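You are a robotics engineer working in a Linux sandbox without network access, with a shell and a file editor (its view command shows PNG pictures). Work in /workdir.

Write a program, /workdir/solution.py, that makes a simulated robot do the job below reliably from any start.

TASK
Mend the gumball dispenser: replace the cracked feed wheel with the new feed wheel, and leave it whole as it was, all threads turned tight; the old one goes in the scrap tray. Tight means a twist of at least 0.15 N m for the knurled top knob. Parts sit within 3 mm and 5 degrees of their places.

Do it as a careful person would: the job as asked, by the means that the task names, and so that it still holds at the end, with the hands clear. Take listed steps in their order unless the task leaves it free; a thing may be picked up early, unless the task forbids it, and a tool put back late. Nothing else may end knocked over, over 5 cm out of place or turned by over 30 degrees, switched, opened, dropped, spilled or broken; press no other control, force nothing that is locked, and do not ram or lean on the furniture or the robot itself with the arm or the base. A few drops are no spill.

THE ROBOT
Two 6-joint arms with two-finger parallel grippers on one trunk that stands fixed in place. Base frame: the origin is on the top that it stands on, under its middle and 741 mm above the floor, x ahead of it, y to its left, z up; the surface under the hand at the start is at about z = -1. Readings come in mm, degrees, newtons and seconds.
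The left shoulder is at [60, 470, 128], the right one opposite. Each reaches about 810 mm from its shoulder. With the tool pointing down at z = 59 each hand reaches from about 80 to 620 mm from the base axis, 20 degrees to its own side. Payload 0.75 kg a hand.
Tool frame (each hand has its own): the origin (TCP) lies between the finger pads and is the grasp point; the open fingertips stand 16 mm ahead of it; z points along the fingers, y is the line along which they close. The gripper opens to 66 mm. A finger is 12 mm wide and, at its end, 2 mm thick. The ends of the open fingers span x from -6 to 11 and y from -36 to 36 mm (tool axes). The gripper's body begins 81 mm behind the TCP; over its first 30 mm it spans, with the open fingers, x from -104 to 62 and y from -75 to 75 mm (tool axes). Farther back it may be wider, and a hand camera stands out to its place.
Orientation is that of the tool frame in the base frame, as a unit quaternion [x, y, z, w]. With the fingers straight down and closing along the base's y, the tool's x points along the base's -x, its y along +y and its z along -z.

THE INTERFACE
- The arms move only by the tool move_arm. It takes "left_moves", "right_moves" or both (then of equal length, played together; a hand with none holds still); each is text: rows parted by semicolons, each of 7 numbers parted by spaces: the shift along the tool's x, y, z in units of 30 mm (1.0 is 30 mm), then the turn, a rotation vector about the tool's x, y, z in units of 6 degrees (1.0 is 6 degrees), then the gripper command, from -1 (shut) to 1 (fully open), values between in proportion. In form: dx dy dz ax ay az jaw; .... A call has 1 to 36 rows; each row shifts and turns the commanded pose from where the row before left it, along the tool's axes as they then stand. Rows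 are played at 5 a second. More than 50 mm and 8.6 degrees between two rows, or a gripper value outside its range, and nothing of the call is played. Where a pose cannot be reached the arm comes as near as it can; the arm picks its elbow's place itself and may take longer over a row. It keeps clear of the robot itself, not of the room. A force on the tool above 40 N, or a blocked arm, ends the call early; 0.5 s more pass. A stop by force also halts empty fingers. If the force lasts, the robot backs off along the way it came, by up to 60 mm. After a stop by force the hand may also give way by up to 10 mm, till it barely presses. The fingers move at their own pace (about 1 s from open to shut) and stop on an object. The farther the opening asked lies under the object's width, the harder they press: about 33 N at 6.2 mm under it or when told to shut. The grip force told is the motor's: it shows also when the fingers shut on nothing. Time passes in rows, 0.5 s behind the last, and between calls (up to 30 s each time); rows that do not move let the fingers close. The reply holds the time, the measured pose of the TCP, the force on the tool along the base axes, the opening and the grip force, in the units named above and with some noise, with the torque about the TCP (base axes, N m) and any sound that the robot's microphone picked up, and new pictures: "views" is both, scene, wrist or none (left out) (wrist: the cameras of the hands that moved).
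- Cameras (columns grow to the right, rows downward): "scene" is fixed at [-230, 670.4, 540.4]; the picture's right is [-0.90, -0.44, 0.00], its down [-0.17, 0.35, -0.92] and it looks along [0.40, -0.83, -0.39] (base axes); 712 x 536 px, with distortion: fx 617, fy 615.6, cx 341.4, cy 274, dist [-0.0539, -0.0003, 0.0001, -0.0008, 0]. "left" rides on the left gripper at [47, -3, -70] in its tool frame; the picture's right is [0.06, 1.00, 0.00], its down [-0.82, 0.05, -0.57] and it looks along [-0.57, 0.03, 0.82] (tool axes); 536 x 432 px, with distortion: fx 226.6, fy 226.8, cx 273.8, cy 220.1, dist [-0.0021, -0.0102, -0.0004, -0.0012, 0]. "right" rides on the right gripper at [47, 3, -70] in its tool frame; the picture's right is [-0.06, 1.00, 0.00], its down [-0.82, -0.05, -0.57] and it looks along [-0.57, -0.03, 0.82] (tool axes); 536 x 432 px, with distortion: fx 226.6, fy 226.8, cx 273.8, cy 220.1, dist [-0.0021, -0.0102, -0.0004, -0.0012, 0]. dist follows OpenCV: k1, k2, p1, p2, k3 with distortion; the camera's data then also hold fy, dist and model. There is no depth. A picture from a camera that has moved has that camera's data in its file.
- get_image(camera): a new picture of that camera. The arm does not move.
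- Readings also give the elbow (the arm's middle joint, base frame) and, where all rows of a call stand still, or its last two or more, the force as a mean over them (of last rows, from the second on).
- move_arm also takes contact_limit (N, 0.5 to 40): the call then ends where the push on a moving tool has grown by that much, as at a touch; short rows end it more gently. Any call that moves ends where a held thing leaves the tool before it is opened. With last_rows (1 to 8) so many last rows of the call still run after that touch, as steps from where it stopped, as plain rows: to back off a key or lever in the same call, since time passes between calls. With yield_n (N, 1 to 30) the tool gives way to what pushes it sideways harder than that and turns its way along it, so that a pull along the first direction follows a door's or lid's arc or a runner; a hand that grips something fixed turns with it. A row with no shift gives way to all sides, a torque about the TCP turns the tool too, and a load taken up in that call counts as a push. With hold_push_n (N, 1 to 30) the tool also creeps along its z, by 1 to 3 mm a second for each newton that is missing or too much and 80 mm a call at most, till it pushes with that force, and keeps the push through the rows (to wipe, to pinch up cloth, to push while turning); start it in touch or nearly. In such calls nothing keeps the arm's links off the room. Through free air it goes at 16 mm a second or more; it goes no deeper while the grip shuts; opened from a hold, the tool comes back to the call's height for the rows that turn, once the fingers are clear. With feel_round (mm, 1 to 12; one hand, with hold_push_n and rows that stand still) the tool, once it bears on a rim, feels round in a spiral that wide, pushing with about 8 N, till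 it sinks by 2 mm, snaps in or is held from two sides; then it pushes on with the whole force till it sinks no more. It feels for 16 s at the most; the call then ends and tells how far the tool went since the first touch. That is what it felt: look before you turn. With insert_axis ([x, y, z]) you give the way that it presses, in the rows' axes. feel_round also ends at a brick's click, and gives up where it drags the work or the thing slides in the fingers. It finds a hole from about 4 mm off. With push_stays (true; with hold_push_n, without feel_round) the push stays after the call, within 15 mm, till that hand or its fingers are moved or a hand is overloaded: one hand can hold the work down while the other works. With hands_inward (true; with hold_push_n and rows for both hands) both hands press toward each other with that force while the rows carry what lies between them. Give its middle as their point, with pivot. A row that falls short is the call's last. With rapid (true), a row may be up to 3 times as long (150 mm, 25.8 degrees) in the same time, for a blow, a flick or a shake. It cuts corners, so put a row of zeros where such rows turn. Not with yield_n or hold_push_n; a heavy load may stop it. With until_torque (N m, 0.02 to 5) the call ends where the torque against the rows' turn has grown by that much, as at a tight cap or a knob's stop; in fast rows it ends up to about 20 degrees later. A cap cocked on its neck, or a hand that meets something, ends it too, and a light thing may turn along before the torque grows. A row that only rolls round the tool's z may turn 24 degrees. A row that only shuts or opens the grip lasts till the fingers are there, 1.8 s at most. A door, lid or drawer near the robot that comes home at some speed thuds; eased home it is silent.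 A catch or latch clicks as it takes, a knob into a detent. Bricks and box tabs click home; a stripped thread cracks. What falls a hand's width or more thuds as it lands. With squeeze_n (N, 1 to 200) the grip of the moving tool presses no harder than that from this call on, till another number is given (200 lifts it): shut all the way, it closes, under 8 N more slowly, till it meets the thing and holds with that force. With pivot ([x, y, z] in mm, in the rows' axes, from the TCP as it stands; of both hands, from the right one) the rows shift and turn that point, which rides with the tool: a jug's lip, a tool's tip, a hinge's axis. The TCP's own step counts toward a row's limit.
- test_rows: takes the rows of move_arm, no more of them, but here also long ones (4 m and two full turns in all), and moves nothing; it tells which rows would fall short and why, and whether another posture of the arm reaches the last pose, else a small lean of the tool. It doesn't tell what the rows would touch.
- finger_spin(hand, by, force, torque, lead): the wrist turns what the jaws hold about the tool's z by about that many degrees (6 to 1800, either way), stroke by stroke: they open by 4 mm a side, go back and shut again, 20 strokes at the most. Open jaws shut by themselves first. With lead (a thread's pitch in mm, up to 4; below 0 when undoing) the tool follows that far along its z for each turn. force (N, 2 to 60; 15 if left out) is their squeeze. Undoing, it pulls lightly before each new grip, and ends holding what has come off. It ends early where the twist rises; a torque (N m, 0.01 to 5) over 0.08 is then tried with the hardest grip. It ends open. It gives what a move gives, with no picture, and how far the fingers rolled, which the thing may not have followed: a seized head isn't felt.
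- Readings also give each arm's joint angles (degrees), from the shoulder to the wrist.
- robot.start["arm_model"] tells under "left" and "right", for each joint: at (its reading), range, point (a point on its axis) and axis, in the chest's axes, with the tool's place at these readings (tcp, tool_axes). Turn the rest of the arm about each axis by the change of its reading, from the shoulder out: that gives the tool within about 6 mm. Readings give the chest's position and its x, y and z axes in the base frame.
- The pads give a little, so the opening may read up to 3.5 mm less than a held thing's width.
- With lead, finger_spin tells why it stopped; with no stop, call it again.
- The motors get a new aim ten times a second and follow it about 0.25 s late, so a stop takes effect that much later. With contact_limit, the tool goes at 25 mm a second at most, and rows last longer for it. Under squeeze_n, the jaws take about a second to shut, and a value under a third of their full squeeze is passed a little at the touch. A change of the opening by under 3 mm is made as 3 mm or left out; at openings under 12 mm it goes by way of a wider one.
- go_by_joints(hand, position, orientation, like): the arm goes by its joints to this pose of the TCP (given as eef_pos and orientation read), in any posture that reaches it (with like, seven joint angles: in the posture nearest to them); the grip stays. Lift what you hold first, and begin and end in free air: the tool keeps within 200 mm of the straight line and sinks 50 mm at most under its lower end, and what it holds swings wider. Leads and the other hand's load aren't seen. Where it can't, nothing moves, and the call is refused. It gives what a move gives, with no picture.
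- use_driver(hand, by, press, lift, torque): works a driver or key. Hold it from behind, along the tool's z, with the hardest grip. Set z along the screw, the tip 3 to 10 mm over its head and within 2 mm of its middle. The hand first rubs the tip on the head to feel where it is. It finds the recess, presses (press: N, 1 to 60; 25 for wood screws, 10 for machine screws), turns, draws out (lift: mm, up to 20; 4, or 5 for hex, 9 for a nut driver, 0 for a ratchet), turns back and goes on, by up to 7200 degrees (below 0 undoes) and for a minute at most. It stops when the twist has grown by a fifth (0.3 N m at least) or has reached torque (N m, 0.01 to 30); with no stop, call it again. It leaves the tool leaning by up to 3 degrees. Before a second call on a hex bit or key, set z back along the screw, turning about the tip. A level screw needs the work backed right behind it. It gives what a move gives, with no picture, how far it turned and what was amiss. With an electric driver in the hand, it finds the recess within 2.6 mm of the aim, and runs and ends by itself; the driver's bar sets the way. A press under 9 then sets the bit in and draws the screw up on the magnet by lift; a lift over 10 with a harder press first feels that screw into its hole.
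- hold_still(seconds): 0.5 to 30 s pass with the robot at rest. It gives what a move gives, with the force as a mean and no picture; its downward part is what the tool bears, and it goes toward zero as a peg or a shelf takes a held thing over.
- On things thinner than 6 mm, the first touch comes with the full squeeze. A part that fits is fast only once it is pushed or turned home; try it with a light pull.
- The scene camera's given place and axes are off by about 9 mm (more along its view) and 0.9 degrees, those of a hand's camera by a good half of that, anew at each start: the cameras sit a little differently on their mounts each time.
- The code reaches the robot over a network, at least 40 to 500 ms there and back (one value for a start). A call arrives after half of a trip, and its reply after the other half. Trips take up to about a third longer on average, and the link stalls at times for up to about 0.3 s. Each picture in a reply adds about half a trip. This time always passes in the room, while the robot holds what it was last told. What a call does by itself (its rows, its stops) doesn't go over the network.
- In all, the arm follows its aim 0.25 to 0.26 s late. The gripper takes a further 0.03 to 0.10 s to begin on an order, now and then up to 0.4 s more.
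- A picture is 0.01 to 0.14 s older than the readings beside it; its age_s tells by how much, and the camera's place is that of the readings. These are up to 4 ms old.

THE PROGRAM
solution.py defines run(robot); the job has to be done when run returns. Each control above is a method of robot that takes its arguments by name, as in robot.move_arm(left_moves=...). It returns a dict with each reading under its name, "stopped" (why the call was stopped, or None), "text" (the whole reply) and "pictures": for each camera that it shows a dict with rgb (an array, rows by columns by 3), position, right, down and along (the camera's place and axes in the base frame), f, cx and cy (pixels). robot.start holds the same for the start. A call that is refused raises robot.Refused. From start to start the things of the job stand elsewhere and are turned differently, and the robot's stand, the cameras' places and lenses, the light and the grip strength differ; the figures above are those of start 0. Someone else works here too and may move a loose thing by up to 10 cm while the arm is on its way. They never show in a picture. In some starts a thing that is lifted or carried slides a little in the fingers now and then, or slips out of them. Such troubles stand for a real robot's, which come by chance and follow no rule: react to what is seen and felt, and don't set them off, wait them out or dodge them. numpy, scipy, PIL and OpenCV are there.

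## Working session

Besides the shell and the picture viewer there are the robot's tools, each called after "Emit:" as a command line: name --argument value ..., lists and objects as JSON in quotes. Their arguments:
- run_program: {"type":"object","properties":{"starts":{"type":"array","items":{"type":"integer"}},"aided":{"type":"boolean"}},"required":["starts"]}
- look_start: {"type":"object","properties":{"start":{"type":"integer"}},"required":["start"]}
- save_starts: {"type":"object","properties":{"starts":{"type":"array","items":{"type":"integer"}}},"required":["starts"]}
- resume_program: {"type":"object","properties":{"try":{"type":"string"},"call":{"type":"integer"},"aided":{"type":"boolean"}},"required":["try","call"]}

Start 0 reads:
time: 0.0
left_eef_pos: [296.9, 194.1, 336.0]
left_orientation: [0.0, 1.0, 0.005, -0.003]
left_wrist_force: [0.5, -1.5, 0.2]
left_torque: [-0.02, 0.02, -0.02]
left_width: 65.9
left_grasp_force: 0.0
left_joint angles: [49.4, 5.7, 0.0, 61.8, -0.1, 113.2, 49.3]
left_elbow: [118.0, 402.9, 421.1]
right_eef_pos: [271.3, -102.6, 334.7]
right_orientation: [0.0, 1.0, -0.005, -0.002]
right_wrist_force: [-0.2, -0.3, -0.8]
right_torque: [0.01, -0.01, 0.03]
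right_width: 65.9
right_grasp_force: 0.1
right_joint angles: [60.1, 21.7, 0.0, 38.5, 0.0, 120.6, 60.0]
right_elbow: [143.0, -326.1, 385.1]
chest position: [0.1, 0.1, 128.2]
chest axes: [[1.0, 0.0, 0.0], [0.0, 1.0, 0.0], [0.0, 0.0, 1.0]]
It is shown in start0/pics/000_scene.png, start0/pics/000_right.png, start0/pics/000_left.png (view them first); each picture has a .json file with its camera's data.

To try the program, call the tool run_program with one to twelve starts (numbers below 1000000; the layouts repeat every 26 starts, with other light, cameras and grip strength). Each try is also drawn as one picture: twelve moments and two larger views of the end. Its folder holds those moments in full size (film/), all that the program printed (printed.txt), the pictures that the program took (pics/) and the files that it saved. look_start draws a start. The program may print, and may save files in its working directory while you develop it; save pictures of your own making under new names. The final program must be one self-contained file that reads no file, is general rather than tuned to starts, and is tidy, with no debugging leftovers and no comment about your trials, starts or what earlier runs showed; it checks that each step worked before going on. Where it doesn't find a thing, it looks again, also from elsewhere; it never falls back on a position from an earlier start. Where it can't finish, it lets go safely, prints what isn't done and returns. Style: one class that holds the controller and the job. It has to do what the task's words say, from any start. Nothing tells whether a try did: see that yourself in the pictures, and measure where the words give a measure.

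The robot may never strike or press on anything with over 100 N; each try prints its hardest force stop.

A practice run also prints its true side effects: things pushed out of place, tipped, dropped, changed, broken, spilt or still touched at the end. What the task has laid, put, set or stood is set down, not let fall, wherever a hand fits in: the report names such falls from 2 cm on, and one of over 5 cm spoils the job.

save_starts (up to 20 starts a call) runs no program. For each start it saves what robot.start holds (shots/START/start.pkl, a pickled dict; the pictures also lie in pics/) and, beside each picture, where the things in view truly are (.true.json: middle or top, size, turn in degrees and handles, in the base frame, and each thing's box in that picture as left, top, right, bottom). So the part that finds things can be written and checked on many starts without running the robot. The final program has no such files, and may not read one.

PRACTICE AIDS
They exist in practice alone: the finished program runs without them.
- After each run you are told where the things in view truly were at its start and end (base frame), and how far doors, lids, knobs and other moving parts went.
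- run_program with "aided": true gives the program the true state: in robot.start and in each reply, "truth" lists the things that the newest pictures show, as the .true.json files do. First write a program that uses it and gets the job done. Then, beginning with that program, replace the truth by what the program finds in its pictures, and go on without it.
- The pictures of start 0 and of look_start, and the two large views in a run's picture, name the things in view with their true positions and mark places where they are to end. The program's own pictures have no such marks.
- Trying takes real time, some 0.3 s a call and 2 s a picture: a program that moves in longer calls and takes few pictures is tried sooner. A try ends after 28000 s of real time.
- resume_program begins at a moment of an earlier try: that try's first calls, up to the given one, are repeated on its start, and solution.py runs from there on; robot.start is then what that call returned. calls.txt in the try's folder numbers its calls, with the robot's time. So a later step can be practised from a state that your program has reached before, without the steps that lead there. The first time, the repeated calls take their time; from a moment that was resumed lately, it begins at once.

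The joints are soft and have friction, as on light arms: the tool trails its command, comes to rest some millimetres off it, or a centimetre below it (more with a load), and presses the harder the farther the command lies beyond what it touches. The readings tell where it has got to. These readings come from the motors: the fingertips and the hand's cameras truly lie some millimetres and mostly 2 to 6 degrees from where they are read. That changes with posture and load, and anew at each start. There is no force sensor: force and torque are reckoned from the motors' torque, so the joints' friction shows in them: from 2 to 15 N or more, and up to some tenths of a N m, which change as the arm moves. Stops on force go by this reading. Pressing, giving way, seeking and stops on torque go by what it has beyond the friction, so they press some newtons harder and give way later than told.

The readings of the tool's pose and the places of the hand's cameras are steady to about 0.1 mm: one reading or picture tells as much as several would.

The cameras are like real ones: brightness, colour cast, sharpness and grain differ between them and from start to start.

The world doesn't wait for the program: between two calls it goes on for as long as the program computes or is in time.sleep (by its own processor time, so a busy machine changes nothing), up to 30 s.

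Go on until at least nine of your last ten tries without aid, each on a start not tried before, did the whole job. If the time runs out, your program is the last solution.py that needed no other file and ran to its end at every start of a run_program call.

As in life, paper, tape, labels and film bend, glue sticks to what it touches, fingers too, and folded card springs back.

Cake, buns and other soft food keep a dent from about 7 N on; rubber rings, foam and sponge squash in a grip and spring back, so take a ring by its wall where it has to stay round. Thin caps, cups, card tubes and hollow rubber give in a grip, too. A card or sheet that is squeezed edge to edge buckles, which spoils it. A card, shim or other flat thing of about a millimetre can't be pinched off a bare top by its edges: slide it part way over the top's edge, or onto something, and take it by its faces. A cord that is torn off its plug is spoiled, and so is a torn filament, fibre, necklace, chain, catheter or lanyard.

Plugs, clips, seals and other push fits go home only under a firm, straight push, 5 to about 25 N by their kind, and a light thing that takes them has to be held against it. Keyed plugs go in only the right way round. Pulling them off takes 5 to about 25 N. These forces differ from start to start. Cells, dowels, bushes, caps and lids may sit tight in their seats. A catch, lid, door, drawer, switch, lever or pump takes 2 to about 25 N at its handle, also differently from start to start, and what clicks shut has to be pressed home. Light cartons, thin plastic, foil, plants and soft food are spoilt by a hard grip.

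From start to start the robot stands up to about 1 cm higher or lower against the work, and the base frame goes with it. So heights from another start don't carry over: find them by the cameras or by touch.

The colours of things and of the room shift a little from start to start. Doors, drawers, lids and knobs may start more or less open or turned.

```bash
cd /workdir && ls -laR . | head -50 && cat start0/pics/*.json
```

```text
.:
total 16
drwxr-xr-x  4 agent agent 4096 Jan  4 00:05 .
drwxr-xr-x 22 root  root  4096 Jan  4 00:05 ..
drwxr-xr-x  2 agent agent 4096 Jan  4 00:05 pics
drwxr-xr-x  3 agent agent 4096 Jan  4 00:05 start0

./pics:
total 8
drwxr-xr-x 2 agent agent 4096 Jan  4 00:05 .
drwxr-xr-x 4 agent agent 4096 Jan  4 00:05 ..

./start0:
total 12
drwxr-xr-x 3 agent agent 4096 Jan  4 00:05 .
drwxr-xr-x 4 agent agent 4096 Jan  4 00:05 ..
drwxr-xr-x 2 agent agent 4096 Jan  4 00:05 pics

./start0/pics:
total 1260
drwxr-xr-x 2 agent agent   4096 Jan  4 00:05 .
drwxr-xr-x 3 agent agent   4096 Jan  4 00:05 ..
-rw-r--r-- 1 agent agent    275 Jan  1  1970 000_left.json
-rw-r--r-- 1 agent agent 333335 Jan  1  1970 000_left.png
-rw-r--r-- 1 agent agent    278 Jan  1  1970 000_right.json
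-rw-r--r-- 1 agent agent 351235 Jan  1  1970 000_right.png
-rw-r--r-- 1 agent agent    276 Jan  1  1970 000_scene.json
-rw-r--r-- 1 agent agent 579913 Jan  1  1970 000_scene.png
{"position": [250.4, 189.8, 406.1], "right": [-0.0586, 0.9983, 0.0099], "down": [0.8205, 0.0425, 0.5701], "along": [0.5687, 0.0416, -0.8215], "f": 226.6, "cx": 273.8, "cy": 220.1, "fy": 226.8, "dist": [-0.0021, -0.0102, -0.0004, -0.0012, 0], "model": "radial", "age_s": 0.03}{"position": [222.8, -100.1, 404.7], "right": [0.0608, 0.9981, -0.011], "down": [0.8205, -0.0436, 0.5701], "along": [0.5684, -0.0437, -0.8216], "f": 226.6, "cx": 273.8, "cy": 220.1, "fy": 226.8, "dist": [-0.0021, -0.0102, -0.0004, -0.0012, 0], "model": "radial", "age_s": 0.023}{"position": [-230.0, 670.4, 540.4], "right": [-0.8989, -0.4381, 0.0], "down": [-0.1728, 0.3545, -0.9189], "along": [0.4026, -0.8261, -0.3944], "f": 617.0, "cx": 341.4, "cy": 274.0, "fy": 615.6, "dist": [-0.0539, -0.0003, 0.0001, -0.0008, 0], "model": "radial", "age_s": 0.04}
```

View /workdir/start0/pics/000_scene.png

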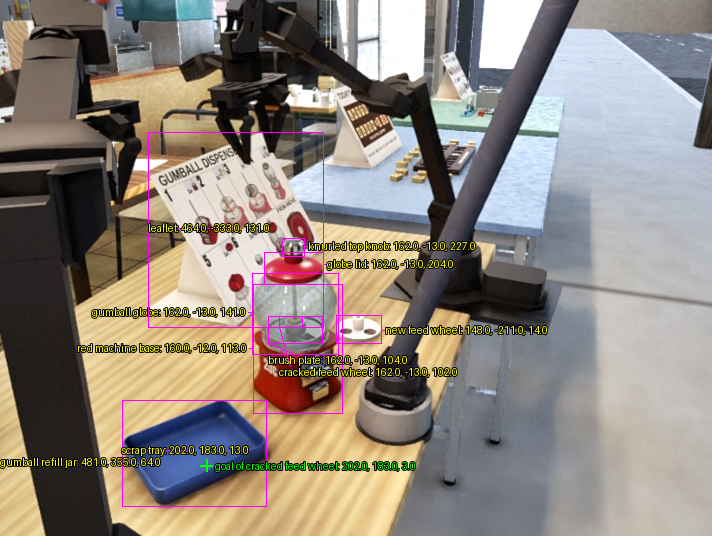

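View /workdir/start0/pics/000_right.png

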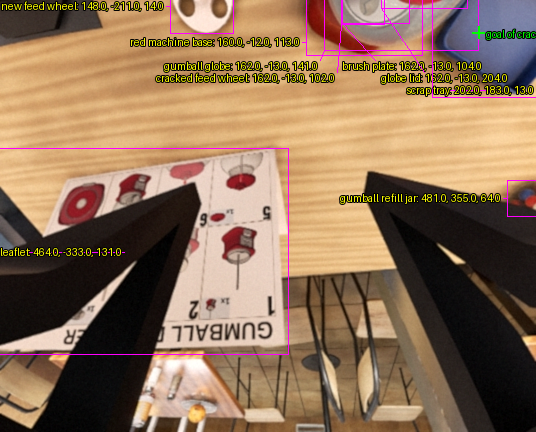

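View /workdir/start0/pics/000_left.png

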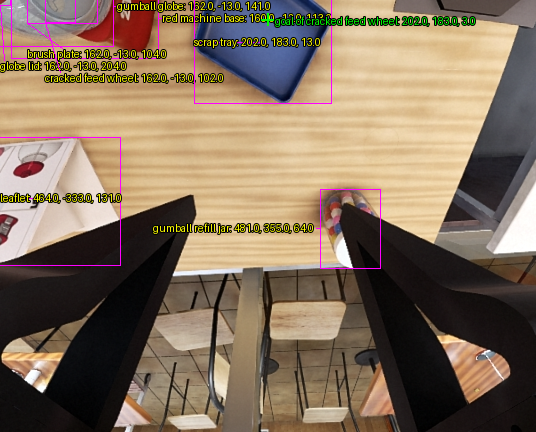

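Emit:
save_starts --starts '[0,1,2,3,4,5,6,7,8,9,10,11,12,13,14,15,16,17,18,19]'

```text
shots/0: start.pkl, pics/000_scene.true.json, pics/000_right.true.json, pics/000_left.true.json
shots/1: start.pkl, pics/000_scene.true.json, pics/000_right.true.json, pics/000_left.true.json
shots/2: start.pkl, pics/000_scene.true.json, pics/000_right.true.json, pics/000_left.true.json
shots/3: start.pkl, pics/000_scene.true.json, pics/000_right.true.json, pics/000_left.true.json
shots/4: start.pkl, pics/000_scene.true.json, pics/000_right.true.json, pics/000_left.true.json
shots/5: start.pkl, pics/000_scene.true.json, pics/000_right.true.json, pics/000_left.true.json
shots/6: start.pkl, pics/000_scene.true.json, pics/000_right.true.json, pics/000_left.true.json
shots/7: start.pkl, pics/000_scene.true.json, pics/000_right.true.json, pics/000_left.true.json
shots/8: start.pkl, pics/000_scene.true.json, pics/000_right.true.json, pics/000_left.true.json
shots/9: start.pkl, pics/000_scene.true.json, pics/000_right.true.json, pics/000_left.true.json
shots/10: start.pkl, pics/000_scene.true.json, pics/000_right.true.json, pics/000_left.true.json
shots/11: start.pkl, pics/000_scene.true.json, pics/000_right.true.json, pics/000_left.true.json
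shots/12: start.pkl, pics/000_scene.true.json, pics/000_right.true.json, pics/000_left.true.json
shots/13: start.pkl, pics/000_scene.true.json, pics/000_right.true.json, pics/000_left.true.json
shots/14: start.pkl, pics/000_scene.true.json, pics/000_right.true.json, pics/000_left.true.json
shots/15: start.pkl, pics/000_scene.true.json, pics/000_right.true.json, pics/000_left.true.json
shots/16: start.pkl, pics/000_scene.true.json, pics/000_right.true.json, pics/000_left.true.json
shots/17: start.pkl, pics/000_scene.true.json, pics/000_right.true.json, pics/000_left.true.json
shots/18: start.pkl, pics/000_scene.true.json, pics/000_right.true.json, pics/000_left.true.json
shots/19: start.pkl, pics/000_scene.true.json, pics/000_right.true.json, pics/000_left.true.json
```

```bash
cd /workdir && nproc && free -g && python3 -c "import cv2, numpy, scipy; print(cv2.__version__, numpy.__version__, scipy.__version__)"; python3 --version; pip list 2>/dev/null
```

```text
2
               total        used        free      shared  buff/cache   available
Mem:               3           0           3           0           0           3
Swap:              0           0           0
4.12.0 2.3.5 1.16.1
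Python 3.13.15
```

Emit:
save_starts --starts '[20,21,22,23,24,25,26,27,28,29,30,31,32,33,34,35,36,37,38,39]'

```text
shots/20: start.pkl, pics/000_scene.true.json, pics/000_right.true.json, pics/000_left.true.json
shots/21: start.pkl, pics/000_scene.true.json, pics/000_right.true.json, pics/000_left.true.json
shots/22: start.pkl, pics/000_scene.true.json, pics/000_right.true.json, pics/000_left.true.json
shots/23: start.pkl, pics/000_scene.true.json, pics/000_right.true.json, pics/000_left.true.json
shots/24: start.pkl, pics/000_scene.true.json, pics/000_right.true.json, pics/000_left.true.json
shots/25: start.pkl, pics/000_scene.true.json, pics/000_right.true.json, pics/000_left.true.json
shots/26: start.pkl, pics/000_scene.true.json, pics/000_right.true.json, pics/000_left.true.json
shots/27: start.pkl, pics/000_scene.true.json, pics/000_right.true.json, pics/000_left.true.json
shots/28: start.pkl, pics/000_scene.true.json, pics/000_right.true.json, pics/000_left.true.json
shots/29: start.pkl, pics/000_scene.true.json, pics/000_right.true.json, pics/000_left.true.json
shots/30: start.pkl, pics/000_scene.true.json, pics/000_right.true.json, pics/000_left.true.json
shots/31: start.pkl, pics/000_scene.true.json, pics/000_right.true.json, pics/000_left.true.json
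shots/32: start.pkl, pics/000_scene.true.json, pics/000_right.true.json, pics/000_left.true.json
shots/33: start.pkl, pics/000_scene.true.json, pics/000_right.true.json, pics/000_left.true.json
shots/34: start.pkl, pics/000_scene.true.json, pics/000_right.true.json, pics/000_left.true.json
shots/35: start.pkl, pics/000_scene.true.json, pics/000_right.true.json, pics/000_left.true.json
shots/36: start.pkl, pics/000_scene.true.json, pics/000_right.true.json, pics/000_left.true.json
shots/37: start.pkl, pics/000_scene.true.json, pics/000_right.true.json, pics/000_left.true.json
shots/38: start.pkl, pics/000_scene.true.json, pics/000_right.true.json, pics/000_left.true.json
shots/39: start.pkl, pics/000_scene.true.json, pics/000_right.true.json, pics/000_left.true.json
```

```bash
cd /workdir && ls -R shots/0 && cat shots/0/pics/000_scene.true.json && echo && python3 -c "
import pickle
s=pickle.load(open('shots/0/start.pkl','rb'))
for k,v in s.items():
    if k=='pictures':
        for c,p in v.items(): print(c,{a:(b if a!='rgb' else b.shape) for a,b in p.items()})
    else: print(k,':',v)
"
```

```text
shots/0:
pics
start.pkl

shots/0/pics:
000_left.json
000_left.png
000_left.true.json
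000_right.json
000_right.png
000_right.true.json
000_scene.json
000_scene.png
000_scene.true.json
{"time_s": 0.0, "things": [{"name": "red machine base", "centre": [160.0, -12.0, 113.0], "size": [112.0, 117.0, 228.0], "yaw": -114.0, "tilt": 0, "foot_top_z": [-1.0, 227.0], "box": [253, 284, 342, 413]}, {"name": "new feed wheel", "centre": [148.0, -211.0, 14.0], "size": [78.0, 78.0, 30.0], "yaw": 23.0, "tilt": 0, "foot_top_z": [-1.0, 29.0], "box": [336, 315, 381, 343]}, {"name": "brush plate", "centre": [162.0, -13.0, 104.0], "size": [78.0, 78.0, 18.0], "yaw": -114.0, "tilt": 0, "foot_top_z": [95.0, 113.0], "box": [268, 316, 322, 343]}, {"name": "gumball globe", "centre": [162.0, -13.0, 141.0], "size": [123.0, 123.0, 108.0], "yaw": -114.0, "tilt": 0, "foot_top_z": [87.0, 195.0], "box": [252, 273, 338, 354]}, {"name": "globe lid", "centre": [162.0, -13.0, 204.0], "size": [82.0, 82.0, 30.0], "yaw": -114.0, "tilt": 0, "foot_top_z": [189.0, 219.0], "box": [264, 252, 323, 284]}, {"name": "knurled top knob", "centre": [162.0, -13.0, 227.0], "size": [29.0, 29.0, 18.0], "yaw": -114.0, "tilt": 0, "foot_top_z": [218.0, 236.0], "box": [282, 238, 304, 256]}, {"name": "cracked feed wheel", "centre": [162.0, -13.0, 102.0], "size": [78.0, 78.0, 30.0], "yaw": -114.0, "tilt": 0, "foot_top_z": [87.0, 117.0], "box": [279, 316, 302, 327]}, {"name": "scrap tray", "top": [202.0, 183.0, 3.0], "size": [104.0, 134.0], "yaw": -27.0}, {"name": "scrap tray", "centre": [202.0, 183.0, 13.0], "size": [150.0, 120.0, 28.0], "yaw": -117.0, "tilt": 0, "foot_top_z": [-1.0, 27.0], "box": [122, 400, 266, 506]}, {"name": "gumball refill jar", "centre": [481.0, 355.0, 64.0], "size": [96.0, 96.0, 130.0], "yaw": -85.0, "tilt": 0, "foot_top_z": [-1.0, 129.0], "box": [-36, 427, -25, 474]}, {"name": "leaflet", "centre":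 [464.0, -333.0, 131.0], "size": [420.0, 193.0, 265.0], "yaw": -85.0, "tilt": 0, "foot_top_z": [-1.0, 264.0], "box": [148, 132, 323, 327]}]}
stopped : None
text : time: 0.0
left_eef_pos: [296.9, 194.1, 336.0]
left_orientation: [0.0, 1.0, 0.005, -0.003]
left_wrist_force: [0.5, -1.5, 0.2]
left_torque: [-0.02, 0.02, -0.02]
left_width: 65.9
left_grasp_force: 0.0
left_joint angles: [49.4, 5.7, 0.0, 61.8, -0.1, 113.2, 49.3]
left_elbow: [118.0, 402.9, 421.1]
right_eef_pos: [271.3, -102.6, 334.7]
right_orientation: [0.0, 1.0, -0.005, -0.002]
right_wrist_force: [-0.2, -0.3, -0.8]
right_torque: [0.01, -0.01, 0.03]
right_width: 65.9
right_grasp_force: 0.1
right_joint angles: [60.1, 21.7, 0.0, 38.5, 0.0, 120.6, 60.0]
right_elbow: [143.0, -326.1, 385.1]
chest position: [0.1, 0.1, 128.2]
chest axes: [[1.0, 0.0, 0.0], [0.0, 1.0, 0.0], [0.0, 0.0, 1.0]]
time : 0.0
left_eef_pos : [296.9, 194.1, 336.0]
left_orientation : [0.0, 1.0, 0.005, -0.003]
left_wrist_force : [0.5, -1.5, 0.2]
left_torque : [-0.02, 0.02, -0.02]
left_width : 65.9
left_grasp_force : 0.0
left_joint angles : [49.4, 5.7, 0.0, 61.8, -0.1, 113.2, 49.3]
left_elbow : [118.0, 402.9, 421.1]
right_eef_pos : [271.3, -102.6, 334.7]
right_orientation : [0.0, 1.0, -0.005, -0.002]
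right_wrist_force : [-0.2, -0.3, -0.8]
right_torque : [0.01, -0.01, 0.03]
right_width : 65.9
right_grasp_force : 0.1
right_joint angles : [60.1, 21.7, 0.0, 38.5, 0.0, 120.6, 60.0]
right_elbow : [143.0, -326.1, 385.1]
chest position : [0.1, 0.1, 128.2]
chest axes : [[1.0, 0.0, 0.0], [0.0, 1.0, 0.0], [0.0, 0.0, 1.0]]
scene {'position': array([-230. ,  670.4,  540.4]), 'right': array([-0.8989, -0.4381,  0.    ]), 'down': array([-0.1728,  0.3545, -0.9189]), 'along': array([ 0.4026, -0.8261, -0.3944]), 'f': 617.0, 'cx': 341.4, 'cy': 274.0, 'fy': 615.6, 'dist': array([-0.0539, -0.0003,  0.0001, -0.0008,  0.    ]), 'model': 'radial', 'age_s': 0.04, 'rgb': (536, 712, 3)}
right {'position': array([ 222.8, -100.1,  404.7]), 'right': array([ 0.0608,  0.9981, -0.011 ]), 'down': array([ 0.8205, -0.0436,  0.5701]), 'along': array([ 0.5684, -0.0437, -0.8216]), 'f': 226.6, 'cx': 273.8, 'cy': 220.1, 'fy': 226.8, 'dist': array([-0.0021, -0.0102, -0.0004, -0.0012,  0.    ]), 'model': 'radial', 'age_s': 0.023, 'rgb': (432, 536, 3)}
left {'position': array([250.4, 189.8, 406.1]), 'right': array([-0.0586,  0.9983,  0.0099]), 'down': array([0.8205, 0.0425, 0.5701]), 'along': array([ 0.5687,  0.0416, -0.8215]), 'f': 226.6, 'cx': 273.8, 'cy': 220.1, 'fy': 226.8, 'dist': array([-0.0021, -0.0102, -0.0004, -0.0012,  0.    ]), 'model': 'radial', 'age_s': 0.03, 'rgb': (432, 536, 3)}
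arm_model : {'left': {'at': [49.4, 5.65, 0.01, 61.84, -0.09, 113.17, 49.32], 'range': [[-175.0, 175.0], [-104.0, 70.0], [0.0, 0.0], [2.0, 178.0], [-175.0, 175.0], [-105.0, 126.0], [-175.0, 175.0]], 'point': [[60.0, 470.0, -48.0], [60.0, 470.0, 0.0], [60.0, 470.0, 0.0], [117.8, 402.6, 292.7], [238.0, 262.3, 369.3], [298.1, 192.1, 407.6], [297.5, 193.2, 302.8]], 'axis': [[0.0, 0.0, -1.0], [0.7593, 0.6508, 0.0], [0.0, 0.0, 0.0], [0.7593, 0.6508, 0.0], [-0.6012, 0.7014, -0.3829], [0.7589, 0.6512, 0.0014], [0.0064, -0.0096, 0.9999]], 'slides': [False, False, False, False, False, False, False], 'tcp': [296.9, 194.1, 207.9], 'tool_axes': [[-1.0, 0.0001, 0.0056], [0.0001, 1.0, 0.0096], [-0.0056, 0.0096, -0.9999]]}, 'right': {'at': [60.08, 21.66, 0.0, 38.46, 0.04, 120.61, 60.04], 'range': [[-175.0, 175.0], [-104.0, 70.0], [0.0, 0.0], [2.0, 178.0], [-175.0, 175.0], [-105.0, 126.0], [-175.0, 175.0]], 'point': [[60.0, -470.0, -48.0], [60.0, -470.0, 0.0], [60.0, -470.0, 0.0], [142.8, -326.0, 256.9], [229.3, -175.7, 356.5], [272.6, -100.6, 406.3], [271.9, -101.7, 301.6]], 'axis': [[0.0, 0.0, 1.0], [-0.8668, 0.4987, 0.0], [0.0, 0.0, 0.0], [-0.8668, 0.4987, 0.0], [0.4324, 0.7516, 0.4981], [-0.8669, 0.4985, 0.0005], [-0.0068, -0.0108, -0.9999]], 'slides': [False, False, False, False, False, False, False], 'tcp': [271.3, -102.7, 206.6], 'tool_axes': [[-1.0, -0.0002, 0.006], [-0.0002, 0.9999, -0.0108], [-0.006, -0.0108, -0.9999]]}}
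```

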